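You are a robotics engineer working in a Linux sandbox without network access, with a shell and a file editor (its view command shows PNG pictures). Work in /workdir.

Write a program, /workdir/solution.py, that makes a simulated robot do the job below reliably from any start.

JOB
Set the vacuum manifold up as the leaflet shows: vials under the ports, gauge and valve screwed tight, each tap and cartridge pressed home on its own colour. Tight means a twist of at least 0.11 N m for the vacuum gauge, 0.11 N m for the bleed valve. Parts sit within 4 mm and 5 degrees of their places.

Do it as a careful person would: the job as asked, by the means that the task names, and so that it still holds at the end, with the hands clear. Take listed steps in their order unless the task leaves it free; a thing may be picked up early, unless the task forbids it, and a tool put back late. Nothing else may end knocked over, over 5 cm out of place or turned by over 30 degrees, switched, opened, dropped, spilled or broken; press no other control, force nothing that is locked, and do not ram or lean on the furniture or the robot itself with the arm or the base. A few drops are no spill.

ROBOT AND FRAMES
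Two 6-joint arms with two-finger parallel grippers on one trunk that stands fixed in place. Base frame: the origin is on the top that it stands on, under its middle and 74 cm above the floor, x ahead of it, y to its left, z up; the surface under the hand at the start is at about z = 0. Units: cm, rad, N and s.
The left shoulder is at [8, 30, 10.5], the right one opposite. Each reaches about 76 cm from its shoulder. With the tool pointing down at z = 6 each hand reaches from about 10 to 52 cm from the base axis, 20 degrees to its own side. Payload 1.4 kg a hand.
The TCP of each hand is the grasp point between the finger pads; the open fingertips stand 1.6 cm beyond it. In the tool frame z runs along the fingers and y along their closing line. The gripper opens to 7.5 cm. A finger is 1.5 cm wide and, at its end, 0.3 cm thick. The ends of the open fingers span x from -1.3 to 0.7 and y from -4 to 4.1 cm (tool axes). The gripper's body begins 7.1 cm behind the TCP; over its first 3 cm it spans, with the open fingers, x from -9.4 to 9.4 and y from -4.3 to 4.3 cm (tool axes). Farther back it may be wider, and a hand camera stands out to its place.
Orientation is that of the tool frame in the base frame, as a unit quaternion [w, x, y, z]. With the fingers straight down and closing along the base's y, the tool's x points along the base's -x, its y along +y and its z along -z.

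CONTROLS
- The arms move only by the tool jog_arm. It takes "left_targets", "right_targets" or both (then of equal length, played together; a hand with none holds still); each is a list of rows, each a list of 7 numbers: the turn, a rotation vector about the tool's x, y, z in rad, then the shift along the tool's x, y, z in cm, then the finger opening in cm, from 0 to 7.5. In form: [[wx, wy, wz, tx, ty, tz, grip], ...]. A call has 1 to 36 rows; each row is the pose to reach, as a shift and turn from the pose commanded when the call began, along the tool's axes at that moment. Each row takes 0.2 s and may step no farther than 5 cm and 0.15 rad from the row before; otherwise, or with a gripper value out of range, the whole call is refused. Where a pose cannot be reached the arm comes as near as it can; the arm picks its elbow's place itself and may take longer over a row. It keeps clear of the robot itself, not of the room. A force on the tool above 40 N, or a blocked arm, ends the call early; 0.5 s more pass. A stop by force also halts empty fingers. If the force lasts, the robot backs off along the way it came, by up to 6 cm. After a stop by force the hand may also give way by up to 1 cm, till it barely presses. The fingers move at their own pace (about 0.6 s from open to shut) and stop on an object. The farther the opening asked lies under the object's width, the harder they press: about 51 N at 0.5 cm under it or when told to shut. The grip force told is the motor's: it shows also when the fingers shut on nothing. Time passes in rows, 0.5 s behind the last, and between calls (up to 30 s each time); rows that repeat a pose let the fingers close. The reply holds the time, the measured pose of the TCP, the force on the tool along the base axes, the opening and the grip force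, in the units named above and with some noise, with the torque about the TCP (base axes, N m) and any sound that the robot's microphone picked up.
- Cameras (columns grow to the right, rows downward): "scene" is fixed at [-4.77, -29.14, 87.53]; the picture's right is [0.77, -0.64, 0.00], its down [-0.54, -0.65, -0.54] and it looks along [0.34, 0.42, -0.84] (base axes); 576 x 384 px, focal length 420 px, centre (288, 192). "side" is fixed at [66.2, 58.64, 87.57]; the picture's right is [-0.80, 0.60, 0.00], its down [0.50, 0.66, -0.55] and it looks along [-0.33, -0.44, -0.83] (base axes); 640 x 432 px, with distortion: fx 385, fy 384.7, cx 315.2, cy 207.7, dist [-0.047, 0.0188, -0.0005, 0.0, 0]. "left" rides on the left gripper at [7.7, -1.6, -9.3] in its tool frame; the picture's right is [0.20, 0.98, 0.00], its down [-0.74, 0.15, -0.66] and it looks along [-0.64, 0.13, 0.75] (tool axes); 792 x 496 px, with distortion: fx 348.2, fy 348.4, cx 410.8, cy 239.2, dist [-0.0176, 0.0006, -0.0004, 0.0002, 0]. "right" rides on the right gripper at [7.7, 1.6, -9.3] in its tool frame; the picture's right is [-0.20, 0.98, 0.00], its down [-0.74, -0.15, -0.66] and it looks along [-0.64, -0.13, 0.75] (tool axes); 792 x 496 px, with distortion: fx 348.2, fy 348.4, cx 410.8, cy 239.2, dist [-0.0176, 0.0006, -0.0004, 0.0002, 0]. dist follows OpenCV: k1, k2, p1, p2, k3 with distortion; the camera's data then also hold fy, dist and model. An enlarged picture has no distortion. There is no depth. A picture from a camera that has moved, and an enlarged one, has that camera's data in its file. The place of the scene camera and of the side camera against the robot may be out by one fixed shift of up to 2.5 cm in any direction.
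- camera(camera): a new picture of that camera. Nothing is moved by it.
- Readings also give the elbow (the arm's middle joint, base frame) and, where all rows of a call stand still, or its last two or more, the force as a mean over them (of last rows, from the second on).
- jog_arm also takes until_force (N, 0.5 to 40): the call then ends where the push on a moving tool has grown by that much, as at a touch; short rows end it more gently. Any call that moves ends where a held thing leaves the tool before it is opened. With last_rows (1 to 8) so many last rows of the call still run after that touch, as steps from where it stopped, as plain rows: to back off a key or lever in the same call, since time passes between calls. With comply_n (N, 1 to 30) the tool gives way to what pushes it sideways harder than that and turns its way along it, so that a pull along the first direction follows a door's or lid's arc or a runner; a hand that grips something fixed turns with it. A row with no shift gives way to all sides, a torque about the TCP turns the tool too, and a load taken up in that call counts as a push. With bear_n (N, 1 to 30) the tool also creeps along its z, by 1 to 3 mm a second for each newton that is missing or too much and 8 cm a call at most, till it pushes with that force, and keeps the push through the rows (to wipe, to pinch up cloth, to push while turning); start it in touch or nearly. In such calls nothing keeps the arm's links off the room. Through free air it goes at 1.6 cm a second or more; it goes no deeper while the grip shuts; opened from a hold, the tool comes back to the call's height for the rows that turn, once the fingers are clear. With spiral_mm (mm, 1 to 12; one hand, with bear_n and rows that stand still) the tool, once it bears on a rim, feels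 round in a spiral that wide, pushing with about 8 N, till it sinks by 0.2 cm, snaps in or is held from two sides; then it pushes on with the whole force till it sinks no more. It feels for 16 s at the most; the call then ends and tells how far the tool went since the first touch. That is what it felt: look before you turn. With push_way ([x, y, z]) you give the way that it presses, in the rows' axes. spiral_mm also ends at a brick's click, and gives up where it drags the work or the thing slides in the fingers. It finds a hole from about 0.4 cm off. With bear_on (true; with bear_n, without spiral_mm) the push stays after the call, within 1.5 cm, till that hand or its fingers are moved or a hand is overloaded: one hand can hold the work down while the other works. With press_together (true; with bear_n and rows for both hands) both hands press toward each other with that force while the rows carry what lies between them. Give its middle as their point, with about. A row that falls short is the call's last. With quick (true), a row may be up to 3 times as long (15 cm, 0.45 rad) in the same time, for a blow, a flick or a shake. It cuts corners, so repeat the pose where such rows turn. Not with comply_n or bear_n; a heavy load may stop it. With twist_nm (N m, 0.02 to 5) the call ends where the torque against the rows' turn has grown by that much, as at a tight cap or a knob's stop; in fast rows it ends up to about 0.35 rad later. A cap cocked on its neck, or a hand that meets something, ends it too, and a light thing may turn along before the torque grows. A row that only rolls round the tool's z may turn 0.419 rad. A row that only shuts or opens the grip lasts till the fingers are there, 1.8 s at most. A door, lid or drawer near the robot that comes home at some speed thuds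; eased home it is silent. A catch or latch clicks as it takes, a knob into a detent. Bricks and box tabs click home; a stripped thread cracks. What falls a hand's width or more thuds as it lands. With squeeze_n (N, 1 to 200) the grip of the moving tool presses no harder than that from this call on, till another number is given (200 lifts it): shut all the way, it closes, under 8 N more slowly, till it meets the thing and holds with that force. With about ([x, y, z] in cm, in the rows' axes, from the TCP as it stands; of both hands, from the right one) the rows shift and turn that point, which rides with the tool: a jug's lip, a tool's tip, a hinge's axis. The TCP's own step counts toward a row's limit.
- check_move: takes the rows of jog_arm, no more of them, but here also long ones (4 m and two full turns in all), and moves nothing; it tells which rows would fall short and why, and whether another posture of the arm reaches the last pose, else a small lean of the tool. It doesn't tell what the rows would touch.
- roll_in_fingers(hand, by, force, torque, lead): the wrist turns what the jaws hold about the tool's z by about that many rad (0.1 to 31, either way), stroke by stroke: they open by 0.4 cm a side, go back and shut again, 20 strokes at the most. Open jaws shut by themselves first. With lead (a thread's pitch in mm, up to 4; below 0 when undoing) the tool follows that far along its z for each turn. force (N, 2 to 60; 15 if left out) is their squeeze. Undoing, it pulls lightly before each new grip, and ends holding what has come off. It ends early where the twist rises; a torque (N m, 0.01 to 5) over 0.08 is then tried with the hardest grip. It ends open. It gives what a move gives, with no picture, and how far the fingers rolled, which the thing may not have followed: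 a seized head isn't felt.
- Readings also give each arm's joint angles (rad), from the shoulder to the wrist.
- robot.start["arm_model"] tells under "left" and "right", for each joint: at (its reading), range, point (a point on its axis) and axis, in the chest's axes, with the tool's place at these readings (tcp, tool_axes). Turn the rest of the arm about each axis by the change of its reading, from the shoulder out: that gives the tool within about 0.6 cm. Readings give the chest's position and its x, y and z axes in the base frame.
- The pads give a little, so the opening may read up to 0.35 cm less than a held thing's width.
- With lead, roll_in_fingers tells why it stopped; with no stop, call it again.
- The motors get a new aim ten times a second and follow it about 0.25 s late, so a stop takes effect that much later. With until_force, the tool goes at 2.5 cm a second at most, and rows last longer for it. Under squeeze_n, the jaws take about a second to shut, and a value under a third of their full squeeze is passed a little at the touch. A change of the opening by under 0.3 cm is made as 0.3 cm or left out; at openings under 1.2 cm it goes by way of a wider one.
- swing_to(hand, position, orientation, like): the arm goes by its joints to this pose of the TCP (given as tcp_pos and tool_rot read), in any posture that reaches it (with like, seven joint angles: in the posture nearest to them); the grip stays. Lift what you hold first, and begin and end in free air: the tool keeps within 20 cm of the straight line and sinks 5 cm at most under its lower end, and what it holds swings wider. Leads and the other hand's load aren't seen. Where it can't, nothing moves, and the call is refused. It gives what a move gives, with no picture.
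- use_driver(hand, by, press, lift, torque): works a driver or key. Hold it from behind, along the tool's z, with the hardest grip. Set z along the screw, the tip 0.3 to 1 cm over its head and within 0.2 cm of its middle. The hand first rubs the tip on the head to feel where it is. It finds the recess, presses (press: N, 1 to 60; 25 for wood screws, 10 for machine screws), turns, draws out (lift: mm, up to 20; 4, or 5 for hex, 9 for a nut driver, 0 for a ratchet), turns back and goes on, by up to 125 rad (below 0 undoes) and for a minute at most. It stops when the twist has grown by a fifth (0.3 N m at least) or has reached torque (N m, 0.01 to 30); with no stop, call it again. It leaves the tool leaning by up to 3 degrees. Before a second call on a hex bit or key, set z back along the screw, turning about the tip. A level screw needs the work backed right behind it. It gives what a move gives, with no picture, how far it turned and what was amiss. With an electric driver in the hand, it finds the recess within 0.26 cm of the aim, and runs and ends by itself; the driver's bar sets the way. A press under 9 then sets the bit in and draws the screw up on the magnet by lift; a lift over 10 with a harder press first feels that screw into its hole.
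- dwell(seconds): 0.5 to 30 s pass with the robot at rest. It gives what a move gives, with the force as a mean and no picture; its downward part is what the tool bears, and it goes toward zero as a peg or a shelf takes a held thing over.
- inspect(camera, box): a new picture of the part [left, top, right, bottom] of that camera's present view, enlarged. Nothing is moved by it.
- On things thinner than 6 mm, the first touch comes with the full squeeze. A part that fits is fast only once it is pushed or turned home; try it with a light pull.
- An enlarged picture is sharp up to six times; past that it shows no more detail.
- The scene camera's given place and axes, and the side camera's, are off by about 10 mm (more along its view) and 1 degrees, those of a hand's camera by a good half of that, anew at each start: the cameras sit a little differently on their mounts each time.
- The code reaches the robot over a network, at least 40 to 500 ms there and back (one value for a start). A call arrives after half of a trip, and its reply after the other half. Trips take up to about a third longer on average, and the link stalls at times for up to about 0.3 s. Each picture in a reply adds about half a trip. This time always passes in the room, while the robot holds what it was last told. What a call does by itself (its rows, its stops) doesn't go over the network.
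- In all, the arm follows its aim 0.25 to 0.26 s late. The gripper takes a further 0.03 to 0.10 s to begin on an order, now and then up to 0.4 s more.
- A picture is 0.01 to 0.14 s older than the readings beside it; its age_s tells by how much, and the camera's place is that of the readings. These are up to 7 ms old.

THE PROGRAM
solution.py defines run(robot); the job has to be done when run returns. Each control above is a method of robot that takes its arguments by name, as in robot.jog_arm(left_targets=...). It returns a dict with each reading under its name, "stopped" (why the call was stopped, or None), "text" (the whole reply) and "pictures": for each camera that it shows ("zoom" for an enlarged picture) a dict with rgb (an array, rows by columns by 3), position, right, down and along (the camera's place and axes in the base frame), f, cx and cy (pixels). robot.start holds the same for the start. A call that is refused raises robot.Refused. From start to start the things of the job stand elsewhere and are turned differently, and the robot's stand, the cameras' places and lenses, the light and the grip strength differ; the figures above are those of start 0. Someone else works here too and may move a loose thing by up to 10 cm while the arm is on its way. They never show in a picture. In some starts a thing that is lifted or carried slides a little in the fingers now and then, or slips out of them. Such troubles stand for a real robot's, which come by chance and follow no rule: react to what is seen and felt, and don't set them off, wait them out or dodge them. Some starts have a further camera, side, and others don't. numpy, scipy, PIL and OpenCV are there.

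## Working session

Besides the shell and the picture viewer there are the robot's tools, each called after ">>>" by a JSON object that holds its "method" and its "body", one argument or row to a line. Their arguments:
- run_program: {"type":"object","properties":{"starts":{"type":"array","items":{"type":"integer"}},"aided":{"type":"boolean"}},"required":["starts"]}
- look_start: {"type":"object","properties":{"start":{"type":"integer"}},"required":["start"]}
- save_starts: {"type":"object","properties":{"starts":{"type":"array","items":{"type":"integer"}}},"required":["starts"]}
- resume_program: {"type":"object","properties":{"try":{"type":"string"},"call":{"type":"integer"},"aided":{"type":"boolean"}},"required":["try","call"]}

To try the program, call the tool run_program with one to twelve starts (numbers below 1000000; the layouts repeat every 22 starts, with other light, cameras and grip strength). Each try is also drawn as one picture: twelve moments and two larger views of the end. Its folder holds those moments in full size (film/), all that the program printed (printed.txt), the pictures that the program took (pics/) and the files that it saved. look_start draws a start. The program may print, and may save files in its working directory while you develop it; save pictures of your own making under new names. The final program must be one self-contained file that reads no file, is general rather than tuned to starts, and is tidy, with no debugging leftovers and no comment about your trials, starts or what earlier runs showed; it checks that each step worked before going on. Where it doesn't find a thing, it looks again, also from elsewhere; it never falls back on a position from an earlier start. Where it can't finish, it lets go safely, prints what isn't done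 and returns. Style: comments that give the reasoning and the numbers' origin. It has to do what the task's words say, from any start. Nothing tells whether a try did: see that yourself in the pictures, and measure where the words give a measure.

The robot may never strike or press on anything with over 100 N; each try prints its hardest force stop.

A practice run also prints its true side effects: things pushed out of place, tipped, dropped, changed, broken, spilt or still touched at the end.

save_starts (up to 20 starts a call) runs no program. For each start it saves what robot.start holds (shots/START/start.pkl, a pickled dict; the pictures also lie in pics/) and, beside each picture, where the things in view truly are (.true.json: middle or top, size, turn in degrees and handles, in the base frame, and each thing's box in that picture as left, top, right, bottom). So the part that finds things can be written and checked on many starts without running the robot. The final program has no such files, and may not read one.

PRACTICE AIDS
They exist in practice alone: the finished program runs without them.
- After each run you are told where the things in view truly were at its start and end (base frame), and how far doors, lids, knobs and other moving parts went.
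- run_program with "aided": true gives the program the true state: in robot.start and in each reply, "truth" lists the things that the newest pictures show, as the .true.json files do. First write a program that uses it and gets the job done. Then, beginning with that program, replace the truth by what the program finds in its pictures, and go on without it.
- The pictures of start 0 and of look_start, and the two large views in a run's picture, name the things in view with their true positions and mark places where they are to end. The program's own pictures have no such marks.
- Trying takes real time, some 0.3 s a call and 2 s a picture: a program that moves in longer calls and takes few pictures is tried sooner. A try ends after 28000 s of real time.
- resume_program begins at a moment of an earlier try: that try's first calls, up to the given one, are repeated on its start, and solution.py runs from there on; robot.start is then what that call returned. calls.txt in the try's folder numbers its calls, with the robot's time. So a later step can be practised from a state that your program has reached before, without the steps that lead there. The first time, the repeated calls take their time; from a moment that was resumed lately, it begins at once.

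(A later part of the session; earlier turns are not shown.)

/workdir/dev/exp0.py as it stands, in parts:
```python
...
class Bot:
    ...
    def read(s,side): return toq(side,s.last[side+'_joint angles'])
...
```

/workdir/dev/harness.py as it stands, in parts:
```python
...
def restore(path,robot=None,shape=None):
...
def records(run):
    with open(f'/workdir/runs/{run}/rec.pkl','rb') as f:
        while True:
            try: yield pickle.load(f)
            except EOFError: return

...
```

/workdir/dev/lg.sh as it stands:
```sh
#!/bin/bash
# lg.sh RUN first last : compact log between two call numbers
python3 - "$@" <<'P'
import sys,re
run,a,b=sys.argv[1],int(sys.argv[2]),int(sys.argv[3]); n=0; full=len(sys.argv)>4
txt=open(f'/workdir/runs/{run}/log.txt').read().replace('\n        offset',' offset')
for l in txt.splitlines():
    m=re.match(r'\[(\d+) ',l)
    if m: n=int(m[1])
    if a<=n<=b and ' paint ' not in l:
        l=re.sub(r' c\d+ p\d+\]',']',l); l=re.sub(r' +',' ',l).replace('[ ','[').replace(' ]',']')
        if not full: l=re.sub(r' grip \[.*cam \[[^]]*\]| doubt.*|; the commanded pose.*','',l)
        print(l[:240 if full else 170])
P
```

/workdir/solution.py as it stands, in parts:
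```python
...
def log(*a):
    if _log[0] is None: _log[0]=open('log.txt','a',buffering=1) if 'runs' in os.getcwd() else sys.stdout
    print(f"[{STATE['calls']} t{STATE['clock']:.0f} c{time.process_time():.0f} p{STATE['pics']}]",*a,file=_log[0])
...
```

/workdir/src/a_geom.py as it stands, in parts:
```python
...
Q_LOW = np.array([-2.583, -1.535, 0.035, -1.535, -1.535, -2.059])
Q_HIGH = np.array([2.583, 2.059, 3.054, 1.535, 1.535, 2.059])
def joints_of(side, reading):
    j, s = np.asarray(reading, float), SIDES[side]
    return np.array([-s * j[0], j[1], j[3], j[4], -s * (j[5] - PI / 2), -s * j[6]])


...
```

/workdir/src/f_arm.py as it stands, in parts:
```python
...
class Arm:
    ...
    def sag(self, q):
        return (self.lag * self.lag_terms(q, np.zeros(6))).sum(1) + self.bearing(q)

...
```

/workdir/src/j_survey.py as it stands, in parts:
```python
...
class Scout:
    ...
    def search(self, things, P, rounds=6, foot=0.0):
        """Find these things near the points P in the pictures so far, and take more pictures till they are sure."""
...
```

View /workdir/v/a.png

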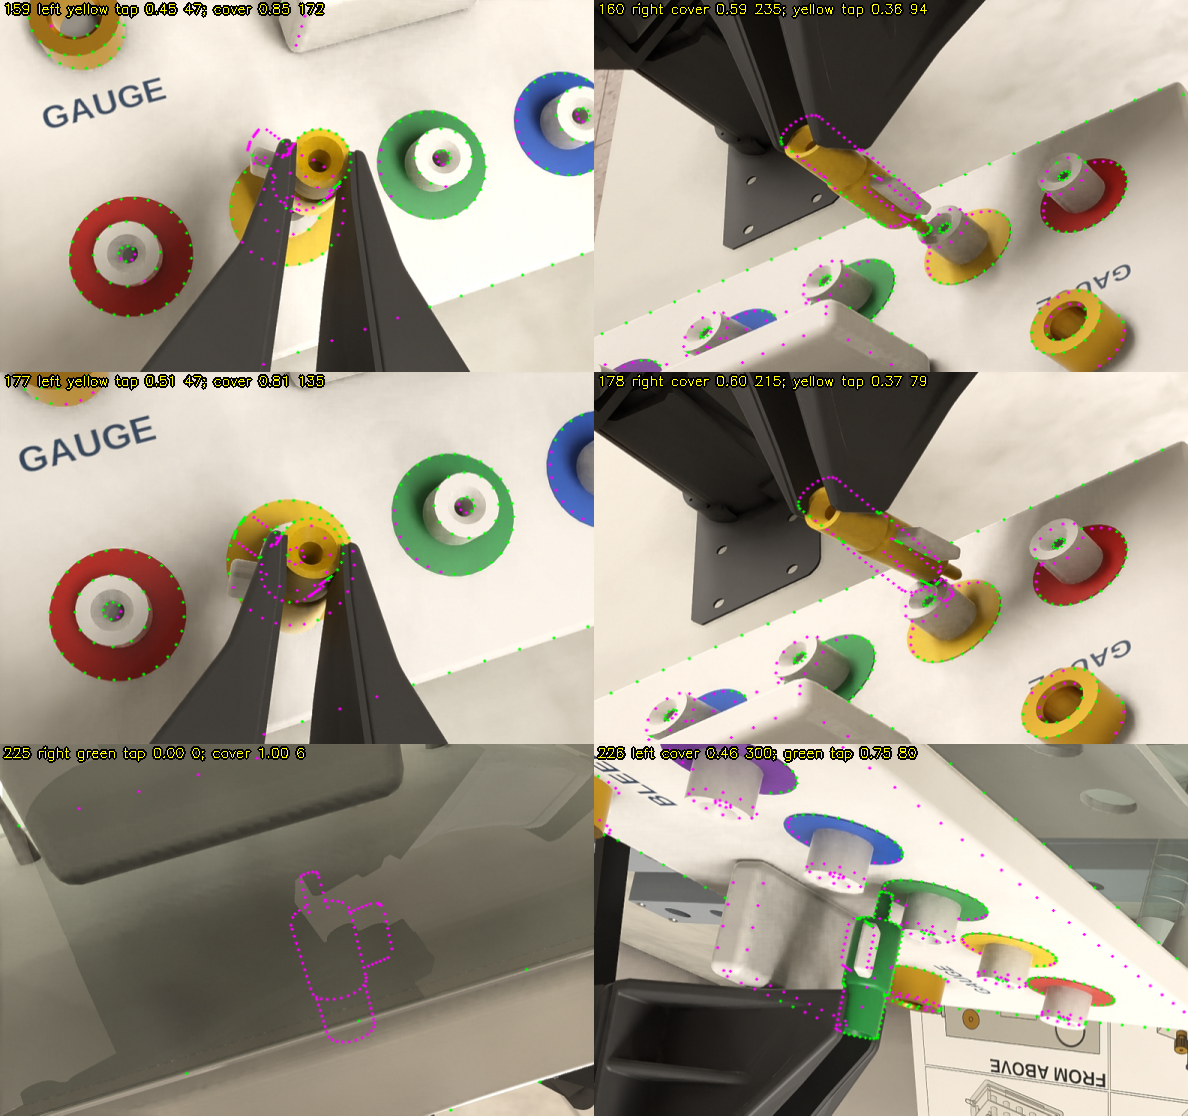

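```bash
cd /workdir; cat > dev/p2.py <<'E'
import re,glob,numpy as np,sys
kind=sys.argv[2]
for f in sorted(glob.glob('/workdir/runs/%s_start*/log.txt'%sys.argv[1])):
    txt=open(f).read().replace('\n        offset',' offset'); cur=None
    def out(res):
        global cur
        if cur and cur['s']: print(f.split('start')[1][:2],cur['c'],cur['h'],'op',cur['o'],'hand',cur['i'],'own %.2f w %.2f'%tuple(np.median(cur['s'],0)),'pecks',cur['p'],'press',cur['pr'],res)
        cur=cur and dict(cur,s=[],p=0,pr=0)
    for l in txt.splitlines():
        m=re.search(r'^\[(\d+).*take (\w+) (\w+) (\w+) slant (\d+) width (\S+) open \S+ askew (\d+)',l)
        if m: cur=dict(c=m[1],h=f'{m[2][:3]} {m[4][0]} sl{m[5]} ask{m[7]}',o=0,i=0,s=[],p=0,pr=0) if m[3]==kind else None
        if not cur: continue
        m=re.search(r'in hand (\S+) (\d+) .*opening (\S+)',l)
        if m: cur['o'],cur['i']=m[3],m[1]
        m=re.search(r'measure \[(.*?)\] grip',l)
        if m: s=eval(m[1]); cur['s'].append((s[0][0],s[-1][0]))
        cur['p']+=' peck ' in l
        m=re.search(r' press (\d+) of',l)
        if m: cur['pr']=m[1]+'x%d'%(int(str(cur['pr']).split('x')[-1])+1)
        if ' SET ' in l: out('SET')
        if 'TROUBLE' in l: out(l.split('TROUBLE')[1][-22:])
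E
python dev/p2.py 015 tap; sed -n '/^def grips_of\|^GRIPS\|^HOLDS/,$p' src/g_plan.py | head -150
```

```text
44 172 yel l sl48 ask0 op 1.09 hand 0.8 own 0.81 w 0.54 pecks 1 press 27x4 SET
44 201 red r sl61 ask0 op 0.96 hand 0.81 own 0.82 w 0.37 pecks 1 press 23x3 SET
44 250 gre l sl78 ask0 op 1.09 hand 0.93 own 0.94 w 0.55 pecks 1 press 29x8 SET
46 143 yel l sl48 ask25 op 0.96 hand 0.49 own 0.38 w 0.27 pecks 4 press 29x9 s not sit in its place
46 198 gre r sl78 ask0 op 0.93 hand 0.73 own 0.00 w 0.69 pecks 8 press 0 een tap does not go in
46 314 gre l sl48 ask0 op 1.08 hand 0.65 own 0.59 w 0.58 pecks 1 press 27x4 SET
46 365 red r sl55 ask0 op 0.99 hand 0.55 own 0.47 w 0.65 pecks 4 press 23x3 SET
46 437 yel l sl61 ask25 op 0.93 hand 1.0 own 0.81 w 0.49 pecks 1 press 23x3 SET
47 163 red r sl61 ask0 op 0.99 hand 1.0 own 0.96 w 0.74 pecks 1 press 23x3 SET
47 209 gre r sl78 ask0 op 1.07 hand 1.0 own 0.82 w 0.54 pecks 1 press 23x3 SET
47 255 yel l sl78 ask0 op 0.99 hand 1.0 own 0.00 w 0.58 pecks 3 press 27x4 SET
48 140 gre l sl48 ask0 op 1.08 hand 0.63 own 0.52 w 0.62 pecks 1 press 18x2 SET
48 162 red r sl61 ask0 op 0.99 hand 0.86 own 0.87 w 0.53 pecks 4 press 23x3 SET
48 222 yel l sl78 ask0 op 1.08 hand 0.93 own 0.93 w 0.70 pecks 1 press 27x4 SET
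49 160 red l sl42 ask0 op 1.06 hand 0.76 own 0.63 w 0.86 pecks 1 press 27x4 SET
49 186 gre r sl78 ask0 op 1.09 hand 1.0 own 0.71 w 0.51 pecks 1 press 23x3 SET
49 216 yel r sl78 ask0 op 0.97 hand 0.68 own 0.86 w 0.89 pecks 1 press 23x3 SET
50 173 gre r sl68 ask0 op 1.1 hand 1.0 own 0.59 w 0.63 pecks 1 press 23x3 SET
50 203 yel r sl61 ask0 op 0.99 hand 0.94 own 0.91 w 0.69 pecks 1 press 23x3 SET
50 258 red l sl78 ask0 op 0.99 hand 1.0 own 0.93 w 0.00 pecks 1 press 23x3 SET
51 133 yel r sl48 ask0 op 0.97 hand 0.92 own 0.67 w 0.72 pecks 1 press 23x3 SET
51 161 gre l sl78 ask0 op 0.92 hand 0.68 own 0.71 w 0.72 pecks 2 press 27x4 SET
51 224 red r sl55 ask0 op 1.05 hand 0.62 own 0.49 w 0.17 pecks 4 press 29x9 s not sit in its place
51 301 red l sl42 ask0 op 0.95 hand 0.7 own 0.86 w 0.88 pecks 1 press 23x3 SET
52 180 gre l sl55 ask0 op 1.06 hand 1.0 own 0.89 w 0.67 pecks 1 press 27x4 SET
52 211 red r sl90 ask0 op 0.98 hand 0.98 own 0.94 w 0.93 pecks 1 press 23x3 SET
52 265 yel l sl68 ask0 op 0.98 hand 0.99 own 0.96 w 0.63 pecks 8 press 0 low tap does not go in
52 265 yel l sl68 ask0 op 0.98 hand 0.99 own 0.97 w 0.73 pecks 1 press 29x9 s not sit in its place
52 386 yel l sl30 ask0 op 0 hand 0 own 0.69 w 0.78 pecks 0 press 23x3 SET
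54 133 red r sl55 ask0 op 1.01 hand 0.86 own 0.86 w 0.89 pecks 1 press 23x3 SET
54 181 yel l sl78 ask0 op 0.97 hand 0.98 own 0.44 w 0.52 pecks 1 press 31x5 by 0.0 cm and 0.07 rad
54 230 gre r sl48 ask0 op 1.05 hand 0.61 own 0.46 w 0.65 pecks 1 press 23x3 SET
54 263 yel l sl30 ask0 op 1.09 hand 0.52 own 0.64 w 0.90 pecks 0 press 0  not where it was seen
54 263 yel l sl30 ask0 op 1.09 hand 0.52 own 1.00 w 0.64 pecks 0 press 0  not where it was seen
54 304 yel l sl48 ask0 op 1.05 hand 0.47 own 0.58 w 0.59 pecks 8 press 0 low tap does not go in
54 304 yel l sl48 ask0 op 1.05 hand 0.47 own 0.50 w 0.59 pecks 0 press 0  not where it was seen
54 390 yel l sl68 ask0 op 0.97 hand 0.97 own 0.73 w 0.36 pecks 0 press 0  not where it was seen
54 390 yel l sl68 ask0 op 0.97 hand 0.97 own 0.88 w 0.62 pecks 0 press 0  not where it was seen
54 458 yel l sl48 ask0 op 0.97 hand 0.59 own 0.36 w 0.53 pecks 5 press 29x9 s not sit in its place
55 172 yel l sl42 ask23 op 0.93 hand 0.45 own 0.32 w 0.29 pecks 6 press 29x9 s not sit in its place
55 235 gre r sl48 ask0 op 0.96 hand 0.73 own 0.63 w 0.72 pecks 4 press 23x3 SET
55 328 red r sl48 ask0 op 0.96 hand 0.51 own 0.45 w 0.57 pecks 2 press 23x3 SET
55 380 yel l sl42 ask0 op 1.04 hand 0.63 own 0.67 w 0.56 pecks 2 press 23x3 SET
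HOLDS = {"tap": (0.56, [2.8, 3.05, 3.25], [2.9, 1.9], 45), "cartridge": (0.8, [2.8, 3.8, 4.8, 5.8], [], 45),
         "vial": (0.8, [4.0, 5.5, 6.8], [6.7, 5.9], 18), "valve": (1.32, [2.35], [2.1, 1.0], 45),
         "gauge": (2.085, [2.4], [2.1, 1.0], 45), "rack": (None, [], [7.2, 5.9], 50), "cover": (None, [], [4.5], 50),
         "tank": (None, [], [TANK_TOP - 0.9], 50)}
# Where else a part can be taken to get it out of a corner: waists (radius, height), and its length.
MAKESHIFTS = {"tap": ([(0.18, 0.05)], 3.58), "cartridge": ([(0.2, 0.05), (0.8, 1.7), (0.8, 6.4)], None),
              "vial": ([(0.8, 1.2), (0.8, 2.5)], None), "valve": ([(0.75, 0.75)], 3.17), "gauge": ([(0.75, 0.75)], 3.3)}
PAD_END = np.array([[0.74, 1.15], [0.6, TIP], [-0.3, TIP], [-0.54, 1.07], [-1.35, 0.1]])      # x, z


def leaning_grip(slant, flip, height, pad):
    """The tool leans by slant from the part's axis toward its x. pad: the pads' point (x, z) on that axis."""
    sin, cos = np.sin(slant), np.cos(slant)
    return frame([-sin, 0, -cos], flip * np.array([-cos, 0, sin]), [0, 0, height]) @ shift(-pad[0], 0, -pad[1])


class Grips:
    """Some grips, each with its pose, the width between the jaws, its cost and how far it leans from the axis."""

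    def __init__(self, rows, is_round):
        self.poses, self.widths, self.costs, self.slants = (np.array(v) for v in zip(*rows))
        self.turns = turn(EZ, np.arange(24 if is_round else 1) * PI / 12)


def side_grip(slant, flip, height, past):
    """A grip from the side in which the fingers reach past the part's axis by just so much."""
    inward, pad = np.array([flip * np.cos(slant), np.sin(slant)]), np.array([0.1, 0.9])
    return leaning_grip(slant, flip, height, pad + ((PAD_END @ inward).max() - past - pad @ inward) * inward)


def grips_for(kind):
    radius, sides, tops, _ = HOLDS[kind]
    rows = []
    for flip in (1, -1):
        if kind == "tank":      # by the middle of a wall
            rows += [(turn(EZ, k * PI / 2) @ shift(0, TANK_HALF[1 - k % 2] - TANK_WALL / 2, 0) @ leaning_grip(slant, flip, tops[0], (0, 0.3)),
                      TANK_WALL, slant, slant) for k in range(4) for slant in np.radians([0, 15, 30])]
            continue
        if radius is None:
            half, y = (2.02, 1.28) if kind == "rack" else (2.48, 1.8)
            rows += [(flat(0, y, k * PI / 2) @ leaning_grip(slant, flip, h, (0, 0.3)),
                      2 * half + 0.25 if k % 2 else 1.1, slant + 1.5 * (k % 2), slant)
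                     for k in range(4) for slant in np.radians([0, 10, 20, 30, 40]) for h in tops]
            continue
        for slant in np.radians([0, 10, 20, 30]):
            # A deep grip that leans meets the axis farther up the pads, at the part's top.
            rows += [(leaning_grip(slant, flip, tops[0], (0.1 - 0.35 * depth, 0.65 - depth)), 2 * radius, 0.2 * depth, slant)
                     for depth in tops[0] - np.array(tops)] if tops else []
        deepest = min(radius - 0.17, 1.0)       # the bench under a lying part stops the fingers
        for slant in np.radians([42, 48, 55, 61, 68, 78, 90, 105, 120, 135]):
            rows += [(side_grip(slant, flip, h, past), 2 * radius, 0.5 / past - 0.3, slant)
                     for past in (deepest, deepest - 0.15 * (1 + (radius > 1))) for h in sides]
        waists, length = MAKESHIFTS[kind]
        rows += [(side_grip(slant, flip, h, past), 2 * r, 1.2 + 0.5 / past, slant)
                 for r, h in waists for slant in np.radians([60, 75, 90, 105, 120]) for past in (deepest, 0.3)]
        if length:      # from end to end
            rows += [(shift(0, 0, length / 2) @ turn(EX, PI / 2) @ side_grip(PI / 2, flip, 0, deepest), length, 2, PI / 2)]
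        if kind in BOSSES:      # for one that stands on its head
            rows += [(leaning_grip(slant, flip, 2.2, (0.1, 0.75)), 2 * radius, 2, slant) for slant in np.radians([128, 135, 142])]
    return Grips(rows, radius is not None)


GRIPS = {kind: grips_for(kind) for kind in HOLDS}


def present_grip(thing):
    """The grip that a thing is held in, turned about its axis so that it compares with those of GRIPS."""
    M, is_round = thing.grip, HOLDS[thing.kind][0] is not None
    M = turn(EZ, np.arctan2(M[0, 1], M[1, 1]) * is_round) @ M
    return Grips([(M, thing.width, 0, angle_between(M[:3, 2], -EZ))], is_round)


class Options:
    """For each grip of a thing at M: the cost of its best side, the tool's pose and the opening for it, and the grip.

    The arm must reach there and lift higher. A hand that takes the thing has the thing in its way too.
    askew: let the open hand stand turned and shifted against a light part, which the jaws square up as they shut.
    """

    def __init__(self, world, arm, thing, M, taking, lift, wanted=True, extra=None, askew=False):
        held = thing.holder is arm and not taking
        grips = present_grip(thing) if held else GRIPS[thing.kind]
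        count = len(grips.poses)
        self.cost, self.opening = np.full(count, np.inf), np.zeros(count)
        self.tool, self.grip = np.zeros((2, count, 4, 4))
        style, side = (k.ravel() for k in np.meshgrid(np.flatnonzero(np.ones(count) * wanted), np.arange(len(grips.turns))))
        level = np.arctan2(M[2, 1], M[2, 0]) if len(grips.turns) > 1 else 0     # a lying part's side that is up
        local = turn(EZ, level) @ grips.turns[side] @ grips.poses[style]
        tools = M @ local
        lean = np.abs(tools[:, 2, 1])       # of the closing line: jaws that lean press a lying part aside
        keep = np.flatnonzero((tools[:, 2, 2] < (-0.6 if askew else 0.05)) & (lean < 0.45))
        draw = np.random.default_rng(0)     # the same tries each time, so that what was planned is found again
        keep = draw.choice(keep, 2500) if askew and len(keep) else keep
        style, local, tools, cost = style[keep], local[keep], tools[keep], 4 * lean[keep]
        if askew:
            yaw, aside, roll = draw.uniform(-0.55, 0.55, (3, len(keep)))
            about, roll = shift(tools[:, :3, 3]), 0.5 * roll * np.abs(local[:, 2, 1])       # a roll is for grips on the ends
            tools = shift(aside[:, None] * tools[:, :3, 1] * [1, 1, 0]) @ about @ turn(EZ, yaw) @ inv(about) @ tools @ turn(EX, roll)
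            cost += 1 + 3 * np.abs(yaw) + 2 * np.abs(aside) + 4 * np.abs(roll)
        keep = inverse(arm.side, tools)[1] > -0.1
        style, local, tools, cost = style[keep], local[keep], tools[keep], cost[keep]
        if not len(style):
            return
        Q, reach = arm.model.solve(tools, 2)
        reach = np.minimum(reach, arm.model.solve(shift(0, 0, lift) @ tools, 1)[1] + 0.03)
        # A grip that is only planned had better leave some margin, as the real one will be a little off it.
        cost += np.where(reach > 0.03, 0.12 / np.clip(reach, 0.04, 0.4) + 5 * (reach < 0.07) * (not held), np.inf)
        cost += 0 if extra is None else extra(tools, Q)
        for hand, tried in thing.failed:        # what has gone wrong once is not tried in just the same way
            cost += 2 * (hand == arm.side) * (norm(to_twist(inv(tried) @ tools) * [8, 8, 8, 1, 1, 1], axis=1) < 2.5)
        width, gap, opening = grips.widths[style], np.full(len(style), -1.0), np.zeros(len(style))
        own = thing.shape.placed(M) if taking else []
        for w in np.unique(width):
            k = np.flatnonzero(np.isfinite(cost) & (width == w))
            balls = hand_balls(arm.side, round(w, 1))
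            k = k[(apply(tools[k], balls[:, :3])[..., 2] - balls[:, 3]).min(1) > 0.05]
            if taking and len(k):       # the shut jaws must bear on nothing but the part's waist
                k = k[room_between(thing.shape.solids, apply(local[k], balls[:, :3]), balls[:, 3], 0.1) > -0.1]
            for spare in (0.25, 0.4, 0.6, 0.9, 1.4)[:4 + askew] if taking else (0.45,):
                if not len(k):
                    break
                outer, low = world.room(arm, Q[k], w + 2 * spare, 0.8, [thing, *world.arms.values()])
                balls = hand_balls(arm.side, round(w + 2 * spare, 1))
                inner = room_between(own, apply(tools[k], balls[:, :3]), balls[:, 3], 0.8)
                now = np.minimum(inner, outer)
                better = (now > gap[k]) & (low > 0.06)
                gap[k[better]], opening[k[better]] = now[better], w + 2 * spare
                k = k[(outer > inner) & (low > 0.06)]       # these may gain by a wider opening
        # If nothing else is left, a finger may graze something: the arm is soft, and a light part gives way.
        cost += np.where(gap > (-0.05 if held else -0.12 if askew else 0.06),
                         0.4 / (np.maximum(gap, 0) + 0.04) - 60 * np.minimum(gap, 0), np.inf)
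        for k in np.argsort(-cost):
            n = style[k]
            self.cost[n], self.tool[n], self.opening[n], self.grip[n] = cost[k], tools[k], opening[k], local[k]
```

```bash
cd /workdir; dev/lg.sh 015_start51 224 268 | cut -c1-150 | grep "measure\|peck\|in hand\|post"; echo; dev/lg.sh 015_start55 172 215 | cut -c1-150 | grep "measure\|peck\|in hand\|post" | head -9; echo;  dev/lg.sh 015_start52 265 400 | cut -c1-150 | grep -v "close on\|SAID"
```

```text
[232 t544] in hand 0.62 29 [-0. 0.8 0.1 -0.23 0.02 -0.12] opening 1.05
[235 t561] post left 303 34 worth 0.66 far 35 up 0.49
[237 t561] measure [(0.55, 38, 0), (0.65, 83, 0), (0.61, 140, 1), (0.25, 57, 0)] offset [-0.2 -0.4 2.12] tilt [0.9 2.] yaw 52.4
[242 t570] peck 0 start [-0.04 0.03 -0.21] left [0.09 0.41 1.07] force [8.8 2.3 5.3]
[244 t570] measure [(0.47, 36, 0), (0.59, 49, 3), (0.6, 115, 0), (0.14, 66, 0)] offset [-0.19 -0.28 0.79] tilt [-0.5 -1.6] yaw 52.6
[250 t579] peck 1 start [-0.15 -0.13 -0.89] left [-0.17 0.03 1.08] force [10.2 3.3 5.]
[252 t579] measure [(0.46, 26, 0), (0.57, 58, 0), (0.6, 121, 0), (0.18, 67, 0)] offset [-0.26 -0.09 0.99] tilt [-0.1 -0.] yaw 52.5
[258 t588] peck 2 start [0.03 0.05 0.29] left [0.11 0.03 1.12] force [2.8 0.3 5.5]
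[260 t588] measure [(0.52, 23, 0), (0.72, 50, 1), (0.61, 120, 0), (0.16, 67, 0)] offset [-0.02 -0.35 0.9] tilt [-1.2 -1.6] yaw 52.4
[264 t596] peck 3 start [-0.03 -0.03 0.03] left [0.36 -0.15 0.25] force [1. -0.7 3.5]
[266 t596] measure [(0.52, 29, 0), (0.5, 54, 2), (0.55, 102, 0), (0.24, 55, 0)] offset [0.37 -0.18 0.21] tilt [-0.2 0.3] yaw 52.5

[178 t471] in hand 0.45 33 [0.1 1.1 -0. -0.07 -0.01 -0.03] opening 0.93
[180 t484] post right 564 56 worth 0.66 far 36 up 0.26
[182 t484] measure [(0.48, 27, 0), (0.68, 122, 0), (0.52, 245, 1), (0.51, 47, 0)] offset [-0.07 -0.12 1.88] tilt [-0.6 -0.4] yaw 98.9
[184 t489] peck 0 start [-0.02 0.05 0.06] left [0.45 -0.04 0.75] force [-2.9 -0.5 9.4]
[186 t489] measure [(0.38, 26, 0), (0.8, 99, 4), (0.56, 176, 0), (0.56, 45, 1)] offset [0.14 0.13 0.66] tilt [-1.3 -0.5] yaw 97.9
[188 t493] peck 1 start [-0.01 -0.03 -0.09] left [0.19 0.22 0.7] force [-0.9 -1.6 7.6]
[190 t493] measure [(0.32, 28, 0), (0.72, 96, 0), (0.59, 183, 0), (0.61, 46, 0)] offset [0.11 0.16 0.65] tilt [-3. -1.2] yaw 97.5
[195 t502] peck 2 start [-0.02 0.02 0.] left [0.41 0.29 1.23] force [-3. -1.7 9.4]
[197 t502] measure [(0.27, 26, 0), (0.69, 114, 1), (0.5, 232, 0), (0.33, 48, 0)] offset [0.46 0.44 1.13] tilt [-3.2 -2.1] yaw 97.2

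[265 t592] take yellow tap left slant 68 width 1.12 open 2.9 askew 0 score 1.0 87 moved [-0.6 0.4 0.02] at [11.5 50.34 0.59]
[270 t600] opening 0.98 want 1.12
[272 t602] in hand 0.99 67 [-0.3 0.9 0.3 0.04 0.02 -0.04] opening 0.98
[275 t617] post right 584 120 worth 0.82 far 34 up 0.48
[278 t619] measure [(0.97, 67, 0), (0.43, 143, 0), (0.53, 135, 1), (0.65, 84, 1)] offset [-1.13 -0.48 2.53] tilt [1.6 1.4] yaw -156.3
[281 t620] measure [(0.94, 67, 0), (0.49, 141, 2), (0.48, 142, 2), (0.61, 84, 2)] offset [-0.94 -0.42 2.62] tilt [0.4 0.8] yaw -156.5
[284 t622] measure [(0.94, 67, 0), (0.51, 129, 1), (0.49, 155, 1), (0.57, 84, 1)] offset [-0.88 -0.67 2.96] tilt [1.6 0.4] yaw -156.6
[289 t629] peck 0 start [0.82 0.61 0.5] left [-0.91 -0.43 0.14] force [0.8 0.2 2.8]
[291 t629] measure [(0.94, 53, 0), (0.49, 160, 0), (0.49, 113, 2), (0.63, 41, 0)] offset [-0.96 -0.3 0.19] tilt [1.2 1.] yaw -156.4
[297 t638] peck 1 start [0.83 0.22 0.65] left [-0.88 -0.23 0.3] force [2.4 0.8 3.]
[299 t638] measure [(0.95, 55, 0), (0.46, 165, 0), (0.53, 120, 2), (0.62, 42, 0)] offset [-0.88 -0.4 0.29] tilt [1.3 0.4] yaw -156.6
[305 t647] peck 2 start [0.4 -0.29 0.4] left [-0.74 0.53 0.39] force [-1. -4.2 2.7]
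[307 t647] measure [(0.98, 63, 0), (0.6, 174, 1), (0.44, 113, 1), (0.58, 45, 1)] offset [-0.64 0.79 0.44] tilt [1.7 -2.5] yaw -157.4
[313 t655] peck 3 start [0.73 -0.79 0.66] left [-0.94 0.48 0.43] force [0.8 -0.6 3.1]
[315 t655] measure [(0.94, 65, 0), (0.44, 159, 2), (0.45, 125, 1), (0.66, 41, 0)] offset [-0.9 0.31 0.35] tilt [2.6 -1.3] yaw -157.5
[321 t664] peck 4 start [0.63 -0.82 0.71] left [-0.47 0.78 0.09] force [0.1 -1.4 2.7]
[323 t664] measure [(0.97, 62, 0), (0.47, 172, 0), (0.55, 115, 1), (0.67, 39, 0)] offset [-0.45 0.78 0.17] tilt [2.2 -1.7] yaw -157.1
[329 t673] peck 5 start [0.67 -0.66 0.62] left [-0.87 0.81 0.18] force [0.9 2.4 1.7]
[331 t673] measure [(0.96, 70, 0), (0.44, 176, 0), (0.56, 113, 1), (0.72, 36, 0)] offset [-0.83 0.81 0.04] tilt [2.2 -2.] yaw -156.7
[337 t681] peck 6 start [0.74 -0.85 0.56] left [-0.68 0.52 0.23] force [0.1 -0.3 3.2]
[339 t681] measure [(0.98, 62, 0), (0.44, 169, 0), (0.51, 113, 2), (0.67, 42, 0)] offset [-0.67 0.61 0.21] tilt [2.3 -1.9] yaw -157.0
[345 t690] peck 7 start [0.62 -0.78 0.46] left [-0.5 0.99 0.34] force [0.5 -1.7 2.5]
[347 t690] measure [(0.99, 68, 0), (0.58, 176, 2), (0.48, 119, 1), (0.58, 43, 0)] offset [-0.51 1. 0.39] tilt [2.3 -2.3] yaw -157.2
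[348 t692] TROUBLE the yellow tap does not go in
[351 t711] post right 581 120 worth 1.21 far 28 up 0.23
[354 t712] measure [(0.97, 67, 0), (0.59, 249, 2), (0.5, 212, 1), (0.64, 85, 1)] offset [-0.12 0.49 1.96] tilt [-0.4 0.4] yaw 131.7
[357 t713] measure [(0.97, 65, 0), (0.61, 249, 0), (0.52, 201, 1), (0.61, 82, 1)] offset [-0.05 0.16 1.98] tilt [-0.4 0.1] yaw 132.6
[359 t717] peck 0 start [0.06 0.03 -0.09] left [-0.16 0.06 0.14] force [0.2 1.4 5.]
[361 t717] measure [(1.0, 53, 0), (0.48, 249, 0), (0.53, 179, 1), (0.81, 68, 0)] offset [-0.03 0.03 0.13] tilt [1.1 0.3] yaw 132.0
[362 t719] press 8 of 45 [-0.18 0.03 0.07] [-1. -3.1 7.7] lean [0. -0.9 -0.2] open 0.98 snaps 0
[363 t720] press 18 of 46 [0.06 0.02 -0.22] [0.2 -1. 8.6] lean [-0. 0.2 0.1] open 0.98 snaps 0
[365 t722] press 23 of 45 [0.12 0.01 -0.19] [2.9 1.8 7.5] lean [0.3 -0.3 -0.1] open 0.98 snaps 0
[367 t724] press 27 of 45 [0.13 -0.05 -0.21] [2.8 -0.6 8.5] lean [0.6 -0.4 -0.1] open 0.98 snaps 0
[369 t726] press 31 of 45 [0.12 -0.07 -0.19] [1.9 -2.3 8.3] lean [0.9 -0.8 -0.3] open 0.98 snaps 0
[371 t728] press 29 of 45 [0.16 -0.07 -0.19] [1.9 0.6 6.8] lean [1. -0.9 -0.3] open 0.98 snaps 0
[373 t730] press 29 of 45 [0.17 -0.14 -0.18] [3.6 0.8 8.1] lean [1.3 -1.1 -0.2] open 0.98 snaps 0
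[375 t732] press 29 of 45 [0.16 -0.13 -0.18] [4.7 -0.7 9.6] lean [1.5 -1.7 -0.4] open 0.98 snaps 0
[377 t734] press 29 of 45 [0.21 -0.11 -0.21] [1.4 -0.1 6.6] lean [1.8 -1.8 -0.5] open 0.98 snaps 0
[379 t736] eased [0.09 -0.04 0.02] [0.3 -4.1 1.4]
[383 t740] measure [(0.87, 70, 1), (0.52, 232, 1), (0.59, 188, 1), (0.85, 86, 0)] offset [-0.01 0.01 0.12] tilt [-0.8 0.4] yaw 132.1
[383 t740] TROUBLE the yellow tap does not sit in its place
[386 t745] take yellow tap left slant 30 width 1.12 open 2.9 askew 0 score 0.68 79 moved [0.1 -0.05 0.03] at [28.99 22.97 13.52]
[389 t751] opening 1.1 want 1.12
[389 t751] post right stays 522 119 worth 1.44 far 29 up 0.23
[391 t751] measure [(0.66, 32, 0), (0.64, 149, 1), (0.53, 176, 0), (0.79, 56, 1)] offset [0.03 0.02 0.14] tilt [-1. 0.5] yaw 134.4
[392 t753] press 8 of 57 [-0.1 -0.01 0.22] [2.6 -1. 10.1] lean [0.2 -0.4 0.] open 1.1 snaps 0
[393 t754] press 18 of 57 [-0.07 -0.03 0.23] [-0.9 1. 7.8] lean [0.3 -0.4 -0.1] open 1.1 snaps 0
[394 t756] press 23 of 57 [-0.04 -0.05 0.12] [-2.3 -1.5 5.] lean [0.1 -0.2 -0.1] open 1.1 snaps 1
[395 t757] eased [-0.01 -0.05 0.11] [-0.5 -0.5 0.7]
[399 t760] measure [(0.71, 79, 0), (0.63, 146, 0), (0.51, 177, 0), (0.77, 86, 0)] offset [-0. 0.02 0.01] tilt [-0.8 0.2] yaw 134.8
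[399 t760] SET yellow tap
[399 t760] PLAN green cartridge 6.1
```

```bash
cd /workdir/dev; cat > jv.py <<'E'
# jv.py RUN side a b : joints read vs aim
from harness import *
from a_geom import *
run,side,a,b=sys.argv[1],sys.argv[2],int(sys.argv[3]),int(sys.argv[4])
np.set_printoptions(precision=3,suppress=True,linewidth=200)
R=[r for r in records(run) if a<=r[0]<=b+1]
for r,nx in zip(R,R[1:]):
    c,n,k,o=r[:4]
    if side+'_joint angles' in o and (side+'_targets' in k or k.get('hand')==side):
        q=joints_of(side,o[side+'_joint angles']); aim=nx[5].get(side)
        print(c,n[:3],len(k.get(side+'_targets',[])),'q',q,'lag',(aim-q) if aim is not None else '','F',np.array(o[side+'_wrist_force']),'tcp',np.array(o[side+'_tcp_pos']).round(1))
print(Q_LOW,Q_HIGH)
E
python jv.py 015_start52 left 273 290; python jv.py 015_start46 right 214 224; sed -n 1,200p ../src/e_world.py
```

```text
273 jog 30 q [-0.824 -0.642  2.431  0.728 -1.096 -0.848] lag  F [-2.9 -3.2  2.8] tcp [29.  24.7 15.9]
276 jog 3 q [-0.834 -0.639  2.395  0.728 -1.101 -0.848] lag  F [ 1.9  4.6 -3.5] tcp [29.4 24.1 17.2]
279 jog 3 q [-0.836 -0.63   2.372  0.773 -1.091 -0.874] lag  F [ 1.7  4.7 -3.7] tcp [29.2 24.1 17.2]
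282 jog 2 q [-0.841 -0.653  2.379  0.766 -1.105 -0.867] lag  F [ 2.5 -1.8  2.8] tcp [29.1 24.3 17.6]
285 jog 2 q [-0.843 -0.642  2.384  0.766 -1.108 -0.867] lag  F [0.3 0.4 2.7] tcp [29.1 24.2 17.3]
286 jog 2 q [-0.845 -0.641  2.382  0.768 -1.108 -0.869] lag  F [0.3 0.8 1.9] tcp [29.1 24.2 17.3]
287 jog 2 q [-0.845 -0.639  2.382  0.768 -1.108 -0.869] lag  F [0.1 0.8 2. ] tcp [29.1 24.2 17.3]
288 jog 2 q [-0.848 -0.635  2.384  0.766 -1.11  -0.869] lag  F [1.3 3.  1.6] tcp [29.  24.1 17.2]
289 jog 9 q [-0.85  -0.627  2.473  0.675 -1.108 -0.88 ] lag  F [0.8 0.2 2.8] tcp [29.1 23.9 14.8]
[-2.583 -1.535  0.035 -1.535 -1.535 -2.059] [2.583 2.059 3.054 1.535 1.535 2.059]
214 jog 2 q [ 0.499 -0.459  2.503  0.105 -1.197 -0.553] lag  F [-4.3  0.6 -2.9] tcp [21.7 -4.8 16.7]
217 jog 3 q [ 0.454 -0.476  2.634 -0.209 -1.281 -0.353] lag  F [1.7 1.4 2.4] tcp [21.4 -5.2 16.6]
220 jog 2 q [ 0.454 -0.466  2.637 -0.237 -1.3   -0.339] lag  F [-0.8  0.8  2.4] tcp [21.3 -5.2 16.6]
221 jog 2 q [ 0.452 -0.466  2.641 -0.241 -1.29  -0.332] lag  F [-0.7 -0.2  0.4] tcp [21.5 -5.2 16.5]
222 jog 2 q [ 0.454 -0.466  2.641 -0.246 -1.283 -0.321] lag  F [ 1.1 -0.6  1.9] tcp [21.5 -5.1 16.4]
223 jog 2 q [ 0.452 -0.464  2.642 -0.253 -1.297 -0.319] lag  F [-2.4  0.1  0.9] tcp [21.4 -5.2 16.5]
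224 jog 6 q [ 0.442 -0.417  2.758 -0.55  -1.335 -0.225] lag  F [-1.1 -5.7  8.1] tcp [20.9 -5.3 15. ]
[-2.583 -1.535  0.035 -1.535 -1.535 -2.059] [2.583 2.059 3.054 1.535 1.535 2.059]
from d_calib import *  #dev


# ======================================================================================
# The things on the bench, the hand as a cloud of balls, and the room between them
# ======================================================================================

class Thing:
    """Something on the bench. pose is None while it is not known where it is."""

    def __init__(self, name, shape, kind=None, colour=None):
        self.name, self.shape, self.kind, self.colour = name, shape, kind or name, colour
        self.holder = self.grip = None      # the arm that has it, and the tool's pose in the thing's frame
        self.width = 0.0                    # between the jaws that hold it
        self.misses = 0                     # tries to set it in, since it was taken up
        self.presses = self.snaps = 0       # tries to push it home; snaps that were heard in them, less pops
        self.regrips = 0                    # times that it was put down on the way
        self.pose = self.mark = self.last_pose = None
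        self.failed = []                    # hands and tool poses with which a try went wrong
        self.score = 0.0                    # the share of its edges that showed when it was found

    @property
    def pose(self):
        return self._pose

    @pose.setter
    def pose(self, M):
        self._pose, self.solids = None, []
        if M is not None:
            self._pose = self.last_pose = trued(M)
            self.solids = self.shape.placed(self._pose)

    def balls(self):
        """Balls (x, y, z, radius) that fill its solids, or for a plate line its rim."""
        out = []
        for s in self.shape.solids:
            a, b, h = s.half
            if not s.is_round:
                r = min(h, 0.5)
                P = rectangle(span(max(a - r, 0)), span(max(b - r, 0)), r - h, int(a * 2) + 1, int(b * 2) + 1, corner=-0.2)
            elif h < 0.6 * a:
                r = max(h, 0.2)
                P = circle(0, 0, 0, max(a - r, 0), 10)
            else:
                r, P = a, line([0, 0, min(a / 2 - h, -0.01)], [0, 0, max(h - a / 2, 0.01)], int(2 * h / a))
            out.append(np.c_[apply(s.M, P[:, :3]), np.full(len(P), r)])
        return np.vstack(out)


# A finger's outline, measured in the hand's own pictures: z, its edge toward -x, and its thickness there.
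# The other edge is straight, at x = 0.74, and the pad is flat.
FINGER = np.array([[-6.7, -9.4, 2.4], [-5.5, -9.4, 2.4], [-3.7, -5.0, 1.6], [-1.5, -2.8, 0.7], [0.1, -1.35, 0.42],
                   [1.07, -0.54, 0.27], [TIP, -0.3, 0.25]])
FINGER_BACK = 0.74


def finger_balls():
    """One finger, with its pad in the plane y = 0."""
    out, z = [], TIP - 0.125
    while z > -6:
        edge, thick = (np.interp(z, FINGER[:, 0], FINGER[:, k]) for k in (1, 2))
        r = thick / 2
        count = 2 + int((FINGER_BACK - edge - thick) / max(thick, 0.4))
        out += [(x, r, z, r) for x in np.linspace(edge + r, FINGER_BACK - r, count)]
        if r > 0.25:        # the balls round the edges off: put the edges back
            out += [(edge + 0.1, 0.1, z, 0.1), (FINGER_BACK - 0.1, thick - 0.1, z, 0.1), (FINGER_BACK - 0.1, 0.1, z, 0.1)]
        z -= 0.3 + 0.3 * thick
    return np.array(out)


FINGER_BALLS = finger_balls()


@functools.lru_cache(maxsize=64)
def hand_balls(side, opening):
    """Fingers, rail, motor and camera. What is far from the fingertips is made fatter, as it errs more."""
    y = -2.0 * SIDES[side]
    rail = [(x, v, -7.9, 1.5) for x in np.linspace(-8.5, -0.3, 6) for v in np.linspace(-3.2, 3.2, 5)]
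    motor = [(-4.4, 0, z, 3.6) for z in (-11.5, -14, -16.6)] + [(-8.3, v, -10, 1.8) for v in (-1.5, 1.5)]
    camera = [(x, y + v, z, 1.6) for x, z in ((8.6, -10.5), (9.7, -11.5), (8.6, -12.2)) for v in (-1.1, 1.1)]
    stalk = [(x, y * x / 9, -12, 2.0) for x in (0.5, 3, 5.5)]
    fingers = [(FINGER_BALLS + [0, opening / 2, 0, 0]) * [1, s, 1, 1] for s in (-1, 1)]
    balls = np.vstack([*fingers, rail, motor, camera, stalk])
    balls[:, 3] += 0.03 * np.maximum(-1.5 - balls[:, 2], 0)
    return balls


@functools.lru_cache(maxsize=64)
def hand_solids(opening):
    """What of the hand hides things from a camera."""
    out = [box((-9.6, 0.8), span(4), (-9, -6.7)), cone(-20, -9, 3.2, x=-4.4)]
    for z0, z1 in ((0.5, TIP), (-0.3, 0.5), (-1.5, -0.3), (-2.6, -1.5), (-3.8, -2.6), (-6.7, -3.8)):
        edge, thick = (np.interp(z0, FINGER[:, 0], FINGER[:, k]) for k in (1, 2))
        out += [box((edge, FINGER_BACK), span(thick / 2, s * (opening + thick) / 2), (z0, z1)) for s in (-1, 1)]
    return out


def room_between(solids, P, radii, cap):
    """The least gap, up to cap, between the solids and each set of balls (P: sets x balls x 3)."""
    least = np.full(P.shape[:2], float(cap)).ravel()
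    points, reach = P.reshape(-1, 3), np.tile(radii, len(P))
    low, high = (points - reach[:, None] - cap).T.copy(), (points + reach[:, None] + cap).T.copy()
    first, last = low.min(1, initial=np.inf), high.max(1, initial=-np.inf)
    for s in solids:
        a, b = s.centre - s.extent, s.centre + s.extent
        if (a < last).all() and (b > first).all():
            near = np.flatnonzero((low[2] < b[2]) & (low[1] < b[1]) & (high[1] > a[1]))
            near = near[(low[0, near] < b[0]) & (high[0, near] > a[0]) & (high[2, near] > a[2])]
            if len(near):
                least[near] = np.minimum(least[near], s.gap(points[near]) - reach[near])
    return least.reshape(P.shape[:2]).min(1)


LINK_RADIUS = 4.6


def furniture():
    """The arms' feet and plates, and the scene camera's stand, as the side camera shows them."""
    out = [cone(0, 7, 6.5), rod(np.array([0, 0, 5.0]), np.array([-6, -6, 60]), 5)]
    for s in SIDES.values():
        out += [box((1, 10.8), span(10.5, 30 * s), (0, 1)), cone(0, 14, 5.2, x=6, y=30 * s)]
    return out


class World:
    def __init__(self):
        self.things, self.arms, self.fixed = {}, {}, furniture()

    def add(self, thing):
        self.things[thing.name] = thing
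        return thing

    def solids(self, but=()):
        return [s for t in self.things.values() if t not in but and t.holder is None for s in t.solids]

    def opaque(self, but=()):
        return [s for t in self.things.values() if t not in but and t.holder is None
                and t.kind not in ("tank", "vial", "unseen") for s in t.solids]

    def screens(self, picture, but=()):
        """All that can hide a thing in this picture."""
        return picture.robot + self.opaque(but)

    def room(self, arm, Q, opening, cap=1.0, but=(), load=None):
        """The least gap round the arm in each of the postures Q, and the height of the hand's lowest point.
        but: things that do not count; an arm among them counts as parked. load: balls that it carries (tool frame)."""
        F = arm.model.frames(Q)
        balls = hand_balls(arm.side, round(float(opening), 1))
        balls = balls if load is None else np.vstack([balls, load])
        P = apply(F[-1], balls[:, :3])
        shoulder, elbow, wrist, hand = (F[k][:, None, :3, 3] for k in (1, 2, 3, 4))
        t = np.linspace(0, 1, 7)[:, None]
        links = np.concatenate([shoulder + t[3:] * (elbow - shoulder), elbow + t[1:] * (wrist - elbow), hand], 1)
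        others = [s for other in self.arms.values() if other is not arm
                  for q in ([other.parked] if other in but else [other.q, *other.planned]) for s in other.berth(q)]
        gap = room_between(self.fixed + others + self.solids(but), np.concatenate([P, links], 1),
                           np.r_[balls[:, 3], np.full(links.shape[1], LINK_RADIUS)], cap)
        # The hand, and above all its camera, can also meet its own arm.
        big = (balls[:, 3] > 1) & (balls[:, 3] < 3)
        for a, b, size in ((shoulder, elbow, LINK_RADIUS), (elbow, wrist, LINK_RADIUS - 1)):
            along = np.clip(((P[:, big] - a) * (b - a)).sum(2) / ((b - a) ** 2).sum(2), 0, 1)
            own = norm(P[:, big] - a - along[..., None] * (b - a), axis=2) - balls[big, 3] - size
            gap = np.minimum(gap, np.where(own.min(1) < 0, own.min(1), cap))
        return gap, (P[..., 2] - balls[:, 3] - 0.2 * (balls[:, 3] > 1)).min(1)
```

```bash
cd /workdir/dev; cat > /tmp/x.py <<'E'
from harness import *
import m_job, glob
from a_geom import *
np.set_printoptions(precision=3,suppress=True,linewidth=200)
for run,side in (('015_start52','left'),('015_start46','right')):
  for f in sorted(glob.glob(f'/workdir/runs/{run}/s[0-9]*.pkl'),key=lambda f:int(f.split('/s')[-1][:-4]))[:16]:
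    S=restore(f); a=S.arms[side]
    print(f.split('/')[-1],'q',a.read.round(2),'aim-read-sag',a.aim-a.read-a.sag(a.read),'off',a.lag[:,1],a.adrift)
  print([(r[0],r[1],r[2].get('hand')) for r in records(run) if r[1]=='swing_to'][:12])
E
python /tmp/x.py 2>&1 | cut -c1-220 || true; PYTHONPATH=$PYTHONPATH:/workdir/dev python /tmp/x.py | cut -c1-220
```

```text
Traceback (most recent call last):
  File "/tmp/x.py", line 1, in <module>
    from harness import *
ModuleNotFoundError: No module named 'harness'
s81.pkl q [ 1.25 -0.46  1.4   1.2   0.    0.  ] aim-read-sag [ 0.008 -0.009 -0.012 -0.012  0.014 -0.015] off [ 0.001  0.001 -0.003 -0.001 -0.003 -0.002] False
s102.pkl q [ 0.4   0.4   1.42  1.18 -0.31 -1.05] aim-read-sag [-0.012  0.01  -0.01   0.025  0.015 -0.019] off [ 0.002  0.016 -0.003  0.021 -0.005  0.006] False
s111.pkl q [ 0.23  0.06  1.72  0.78 -0.31 -1.81] aim-read-sag [-0.008 -0.015  0.017 -0.02  -0.015  0.012] off [-0.    -0.011 -0.002 -0.009 -0.002 -0.002] False
s121.pkl q [ 0.38  0.56  1.21  1.27 -0.32 -1.12] aim-read-sag [-0.006  0.    -0.016  0.01  -0.015 -0.01 ] off [ 0.001  0.    -0.003 -0.     0.001  0.001] False
s140.pkl q [-0.29  0.04  1.81  1.24  0.33  1.23] aim-read-sag [-0.001 -0.012 -0.016  0.025  0.001 -0.002] off [ 0.003 -0.007 -0.005 -0.008  0.     0.005] False
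s152.pkl q [ 1.15  0.26  1.8   1.31  0.29 -1.05] aim-read-sag [-0.003 -0.022 -0.01   0.013 -0.012 -0.02 ] off [ 0.002 -0.001 -0.014  0.004 -0.001  0.004] False
s176.pkl q [ 0.01  0.03  1.78  1.38  0.39 -1.59] aim-read-sag [ 0.    -0.013 -0.018  0.02   0.016 -0.002] off [ 0.001 -0.005 -0.003 -0.007 -0.003  0.002] False
s187.pkl q [-0.48  0.77  1.1   1.01 -0.41 -0.89] aim-read-sag [-0.008 -0.038 -0.01   0.017 -0.008 -0.   ] off [ 0.002  0.006 -0.012  0.001 -0.003 -0.001] False
s208.pkl q [-1.16 -0.22  2.31  1.19 -1.03  1.41] aim-read-sag [ 0.002 -0.01  -0.008  0.021  0.015  0.001] off [ 0.002 -0.003 -0.009 -0.008 -0.004  0.001] False
s217.pkl q [-1.16 -0.22  2.31  1.19 -1.03  1.41] aim-read-sag [ 0.002 -0.01  -0.008  0.021  0.015  0.001] off [ 0.002 -0.003 -0.009 -0.008 -0.004  0.001] False
s239.pkl q [ 0.69 -0.57  1.69  1.31  0.33  1.66] aim-read-sag [-0.006 -0.013  0.014  0.016  0.016  0.015] off [ 0.008  0.002 -0.012  0.001 -0.002  0.009] False
s257.pkl q [-1.07  0.    2.27  0.25 -0.44 -0.55] aim-read-sag [ 0.008 -0.01  -0.026  0.03   0.016 -0.01 ] off [-0.031 -0.011 -0.008  0.011 -0.004 -0.025] False
s262.pkl q [ 1.74 -0.18  2.37  1.06  0.8   1.63] aim-read-sag [ 0.007  0.004 -0.016  0.015 -0.013  0.011] off [ 0.003 -0.003 -0.007  0.023 -0.004  0.016] False
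s272.pkl q [ 0.93  0.21  2.03  1.24 -0.29  0.72] aim-read-sag [-0.005 -0.022 -0.006  0.014  0.012 -0.003] off [-0.004 -0.01   0.018 -0.003 -0.005  0.014] False
s348.pkl q [-0.87 -0.61  2.35  0.8  -1.1  -0.94] aim-read-sag [ 0.003 -0.003 -0.008  0.069  0.021 -0.007] off [-0.03   0.005 -0.014 -0.003 -0.006 -0.034] False
s383.pkl q [ 0.34 -0.78  2.47  0.74  1.02  0.69] aim-read-sag [ 0.005  0.023 -0.022 -0.01  -0.007  0.002] off [-0.006 -0.02   0.007  0.023  0.013  0.   ] False
[(1, 'swing_to', 'left'), (2, 'swing_to', 'right'), (234, 'swing_to', 'right'), (364, 'swing_to', 'left'), (366, 'swing_to', 'left'), (368, 'swing_to', 'left'), (370, 'swing_to', 'left'), (372, 'swing_to', 'left'), (374,
s85.pkl q [-0.68  0.11  1.63  1.16 -0.16  1.51] aim-read-sag [-0.006 -0.015  0.015 -0.012 -0.016 -0.013] off [ 0.    -0.014 -0.003  0.    -0.002  0.005] False
s93.pkl q [-0.68  0.11  1.63  1.16 -0.16  1.51] aim-read-sag [-0.006 -0.015  0.015 -0.012 -0.016 -0.013] off [ 0.    -0.014 -0.003  0.    -0.002  0.005] False
s116.pkl q [-0.08 -0.02  1.61  1.15 -1.03  1.7 ] aim-read-sag [ 0.006 -0.011 -0.014 -0.007 -0.017  0.013] off [ 0.001 -0.009 -0.003  0.    -0.005  0.   ] False
s125.pkl q [ 1.09  0.72  0.97  1.42 -0.02  1.69] aim-read-sag [-0.008  0.006 -0.007  0.02   0.003  0.003] off [ 0.    -0.009 -0.008  0.001 -0.005  0.   ] False
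s140.pkl q [ 0.83  0.11  1.56  1.46 -0.03  0.84] aim-read-sag [-0.003  0.015 -0.022  0.02  -0.008 -0.01 ] off [-0.002 -0.009 -0.    -0.007  0.001  0.001] False
s151.pkl q [-1.01 -0.46  1.41  1.2   0.02 -0.  ] aim-read-sag [-0.004 -0.01  -0.016 -0.01   0.01  -0.014] off [ 0.002  0.    -0.005 -0.005 -0.017  0.001] False
s195.pkl q [-0.29  0.09  2.1   0.88 -1.15  1.62] aim-read-sag [ 0.005  0.011  0.016 -0.011 -0.014  0.015] off [ 0.    -0.007 -0.001 -0.007 -0.011  0.003] False
s208.pkl q [ 0.39  0.74  1.21  1.33 -0.32  0.29] aim-read-sag [ 0.009 -0.031 -0.025  0.017  0.012 -0.015] off [-0.002 -0.001 -0.009  0.006 -0.019 -0.   ] False
s283.pkl q [ 0.44 -0.25  2.83 -1.14 -1.3   0.15] aim-read-sag [ 0.009 -0.013 -0.022 -0.076  0.015  0.06 ] off [ 0.002  0.017  0.007 -0.003  0.006  0.022] False
s289.pkl q [ 1.26  0.8   1.03  1.24 -0.07 -0.83] aim-read-sag [-0.004 -0.018 -0.03   0.02  -0.017 -0.014] off [-0.002 -0.008 -0.017  0.004  0.006  0.022] False
s296.pkl q [-1.01 -0.48  1.39  1.2   0.03  0.03] aim-read-sag [-0.006 -0.008  0.017 -0.011  0.011  0.013] off [ 0.002  0.013 -0.012  0.002 -0.021 -0.001] False
s306.pkl q [-1.01 -0.48  1.39  1.2   0.03  0.03] aim-read-sag [-0.006 -0.008  0.017 -0.011  0.011  0.013] off [ 0.002  0.013 -0.012  0.002 -0.021 -0.001] False
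s311.pkl q [-1.01 -0.48  1.39  1.2   0.03  0.03] aim-read-sag [-0.006 -0.008  0.017 -0.011  0.011  0.013] off [ 0.002  0.013 -0.012  0.002 -0.021 -0.001] False
s321.pkl q [-1.01 -0.48  1.39  1.2   0.03  0.03] aim-read-sag [-0.006 -0.008  0.017 -0.011  0.011  0.013] off [ 0.002  0.013 -0.012  0.002 -0.021 -0.001] False
s344.pkl q [ 0.14 -0.51  2.14  0.49 -0.99 -1.78] aim-read-sag [ 0.003 -0.014  0.015 -0.014 -0.016 -0.009] off [-0.012  0.01  -0.013 -0.01  -0.023  0.017] False
s356.pkl q [-0.22  0.84  0.91  1.14 -0.11 -0.48] aim-read-sag [ 0.01   0.015 -0.02   0.025  0.011  0.008] off [-0.005  0.007  0.002 -0.005 -0.016  0.006] False
[(1, 'swing_to', 'left'), (2, 'swing_to', 'right'), (184, 'swing_to', 'left'), (295, 'swing_to', 'left'), (298, 'swing_to', 'left')]
```

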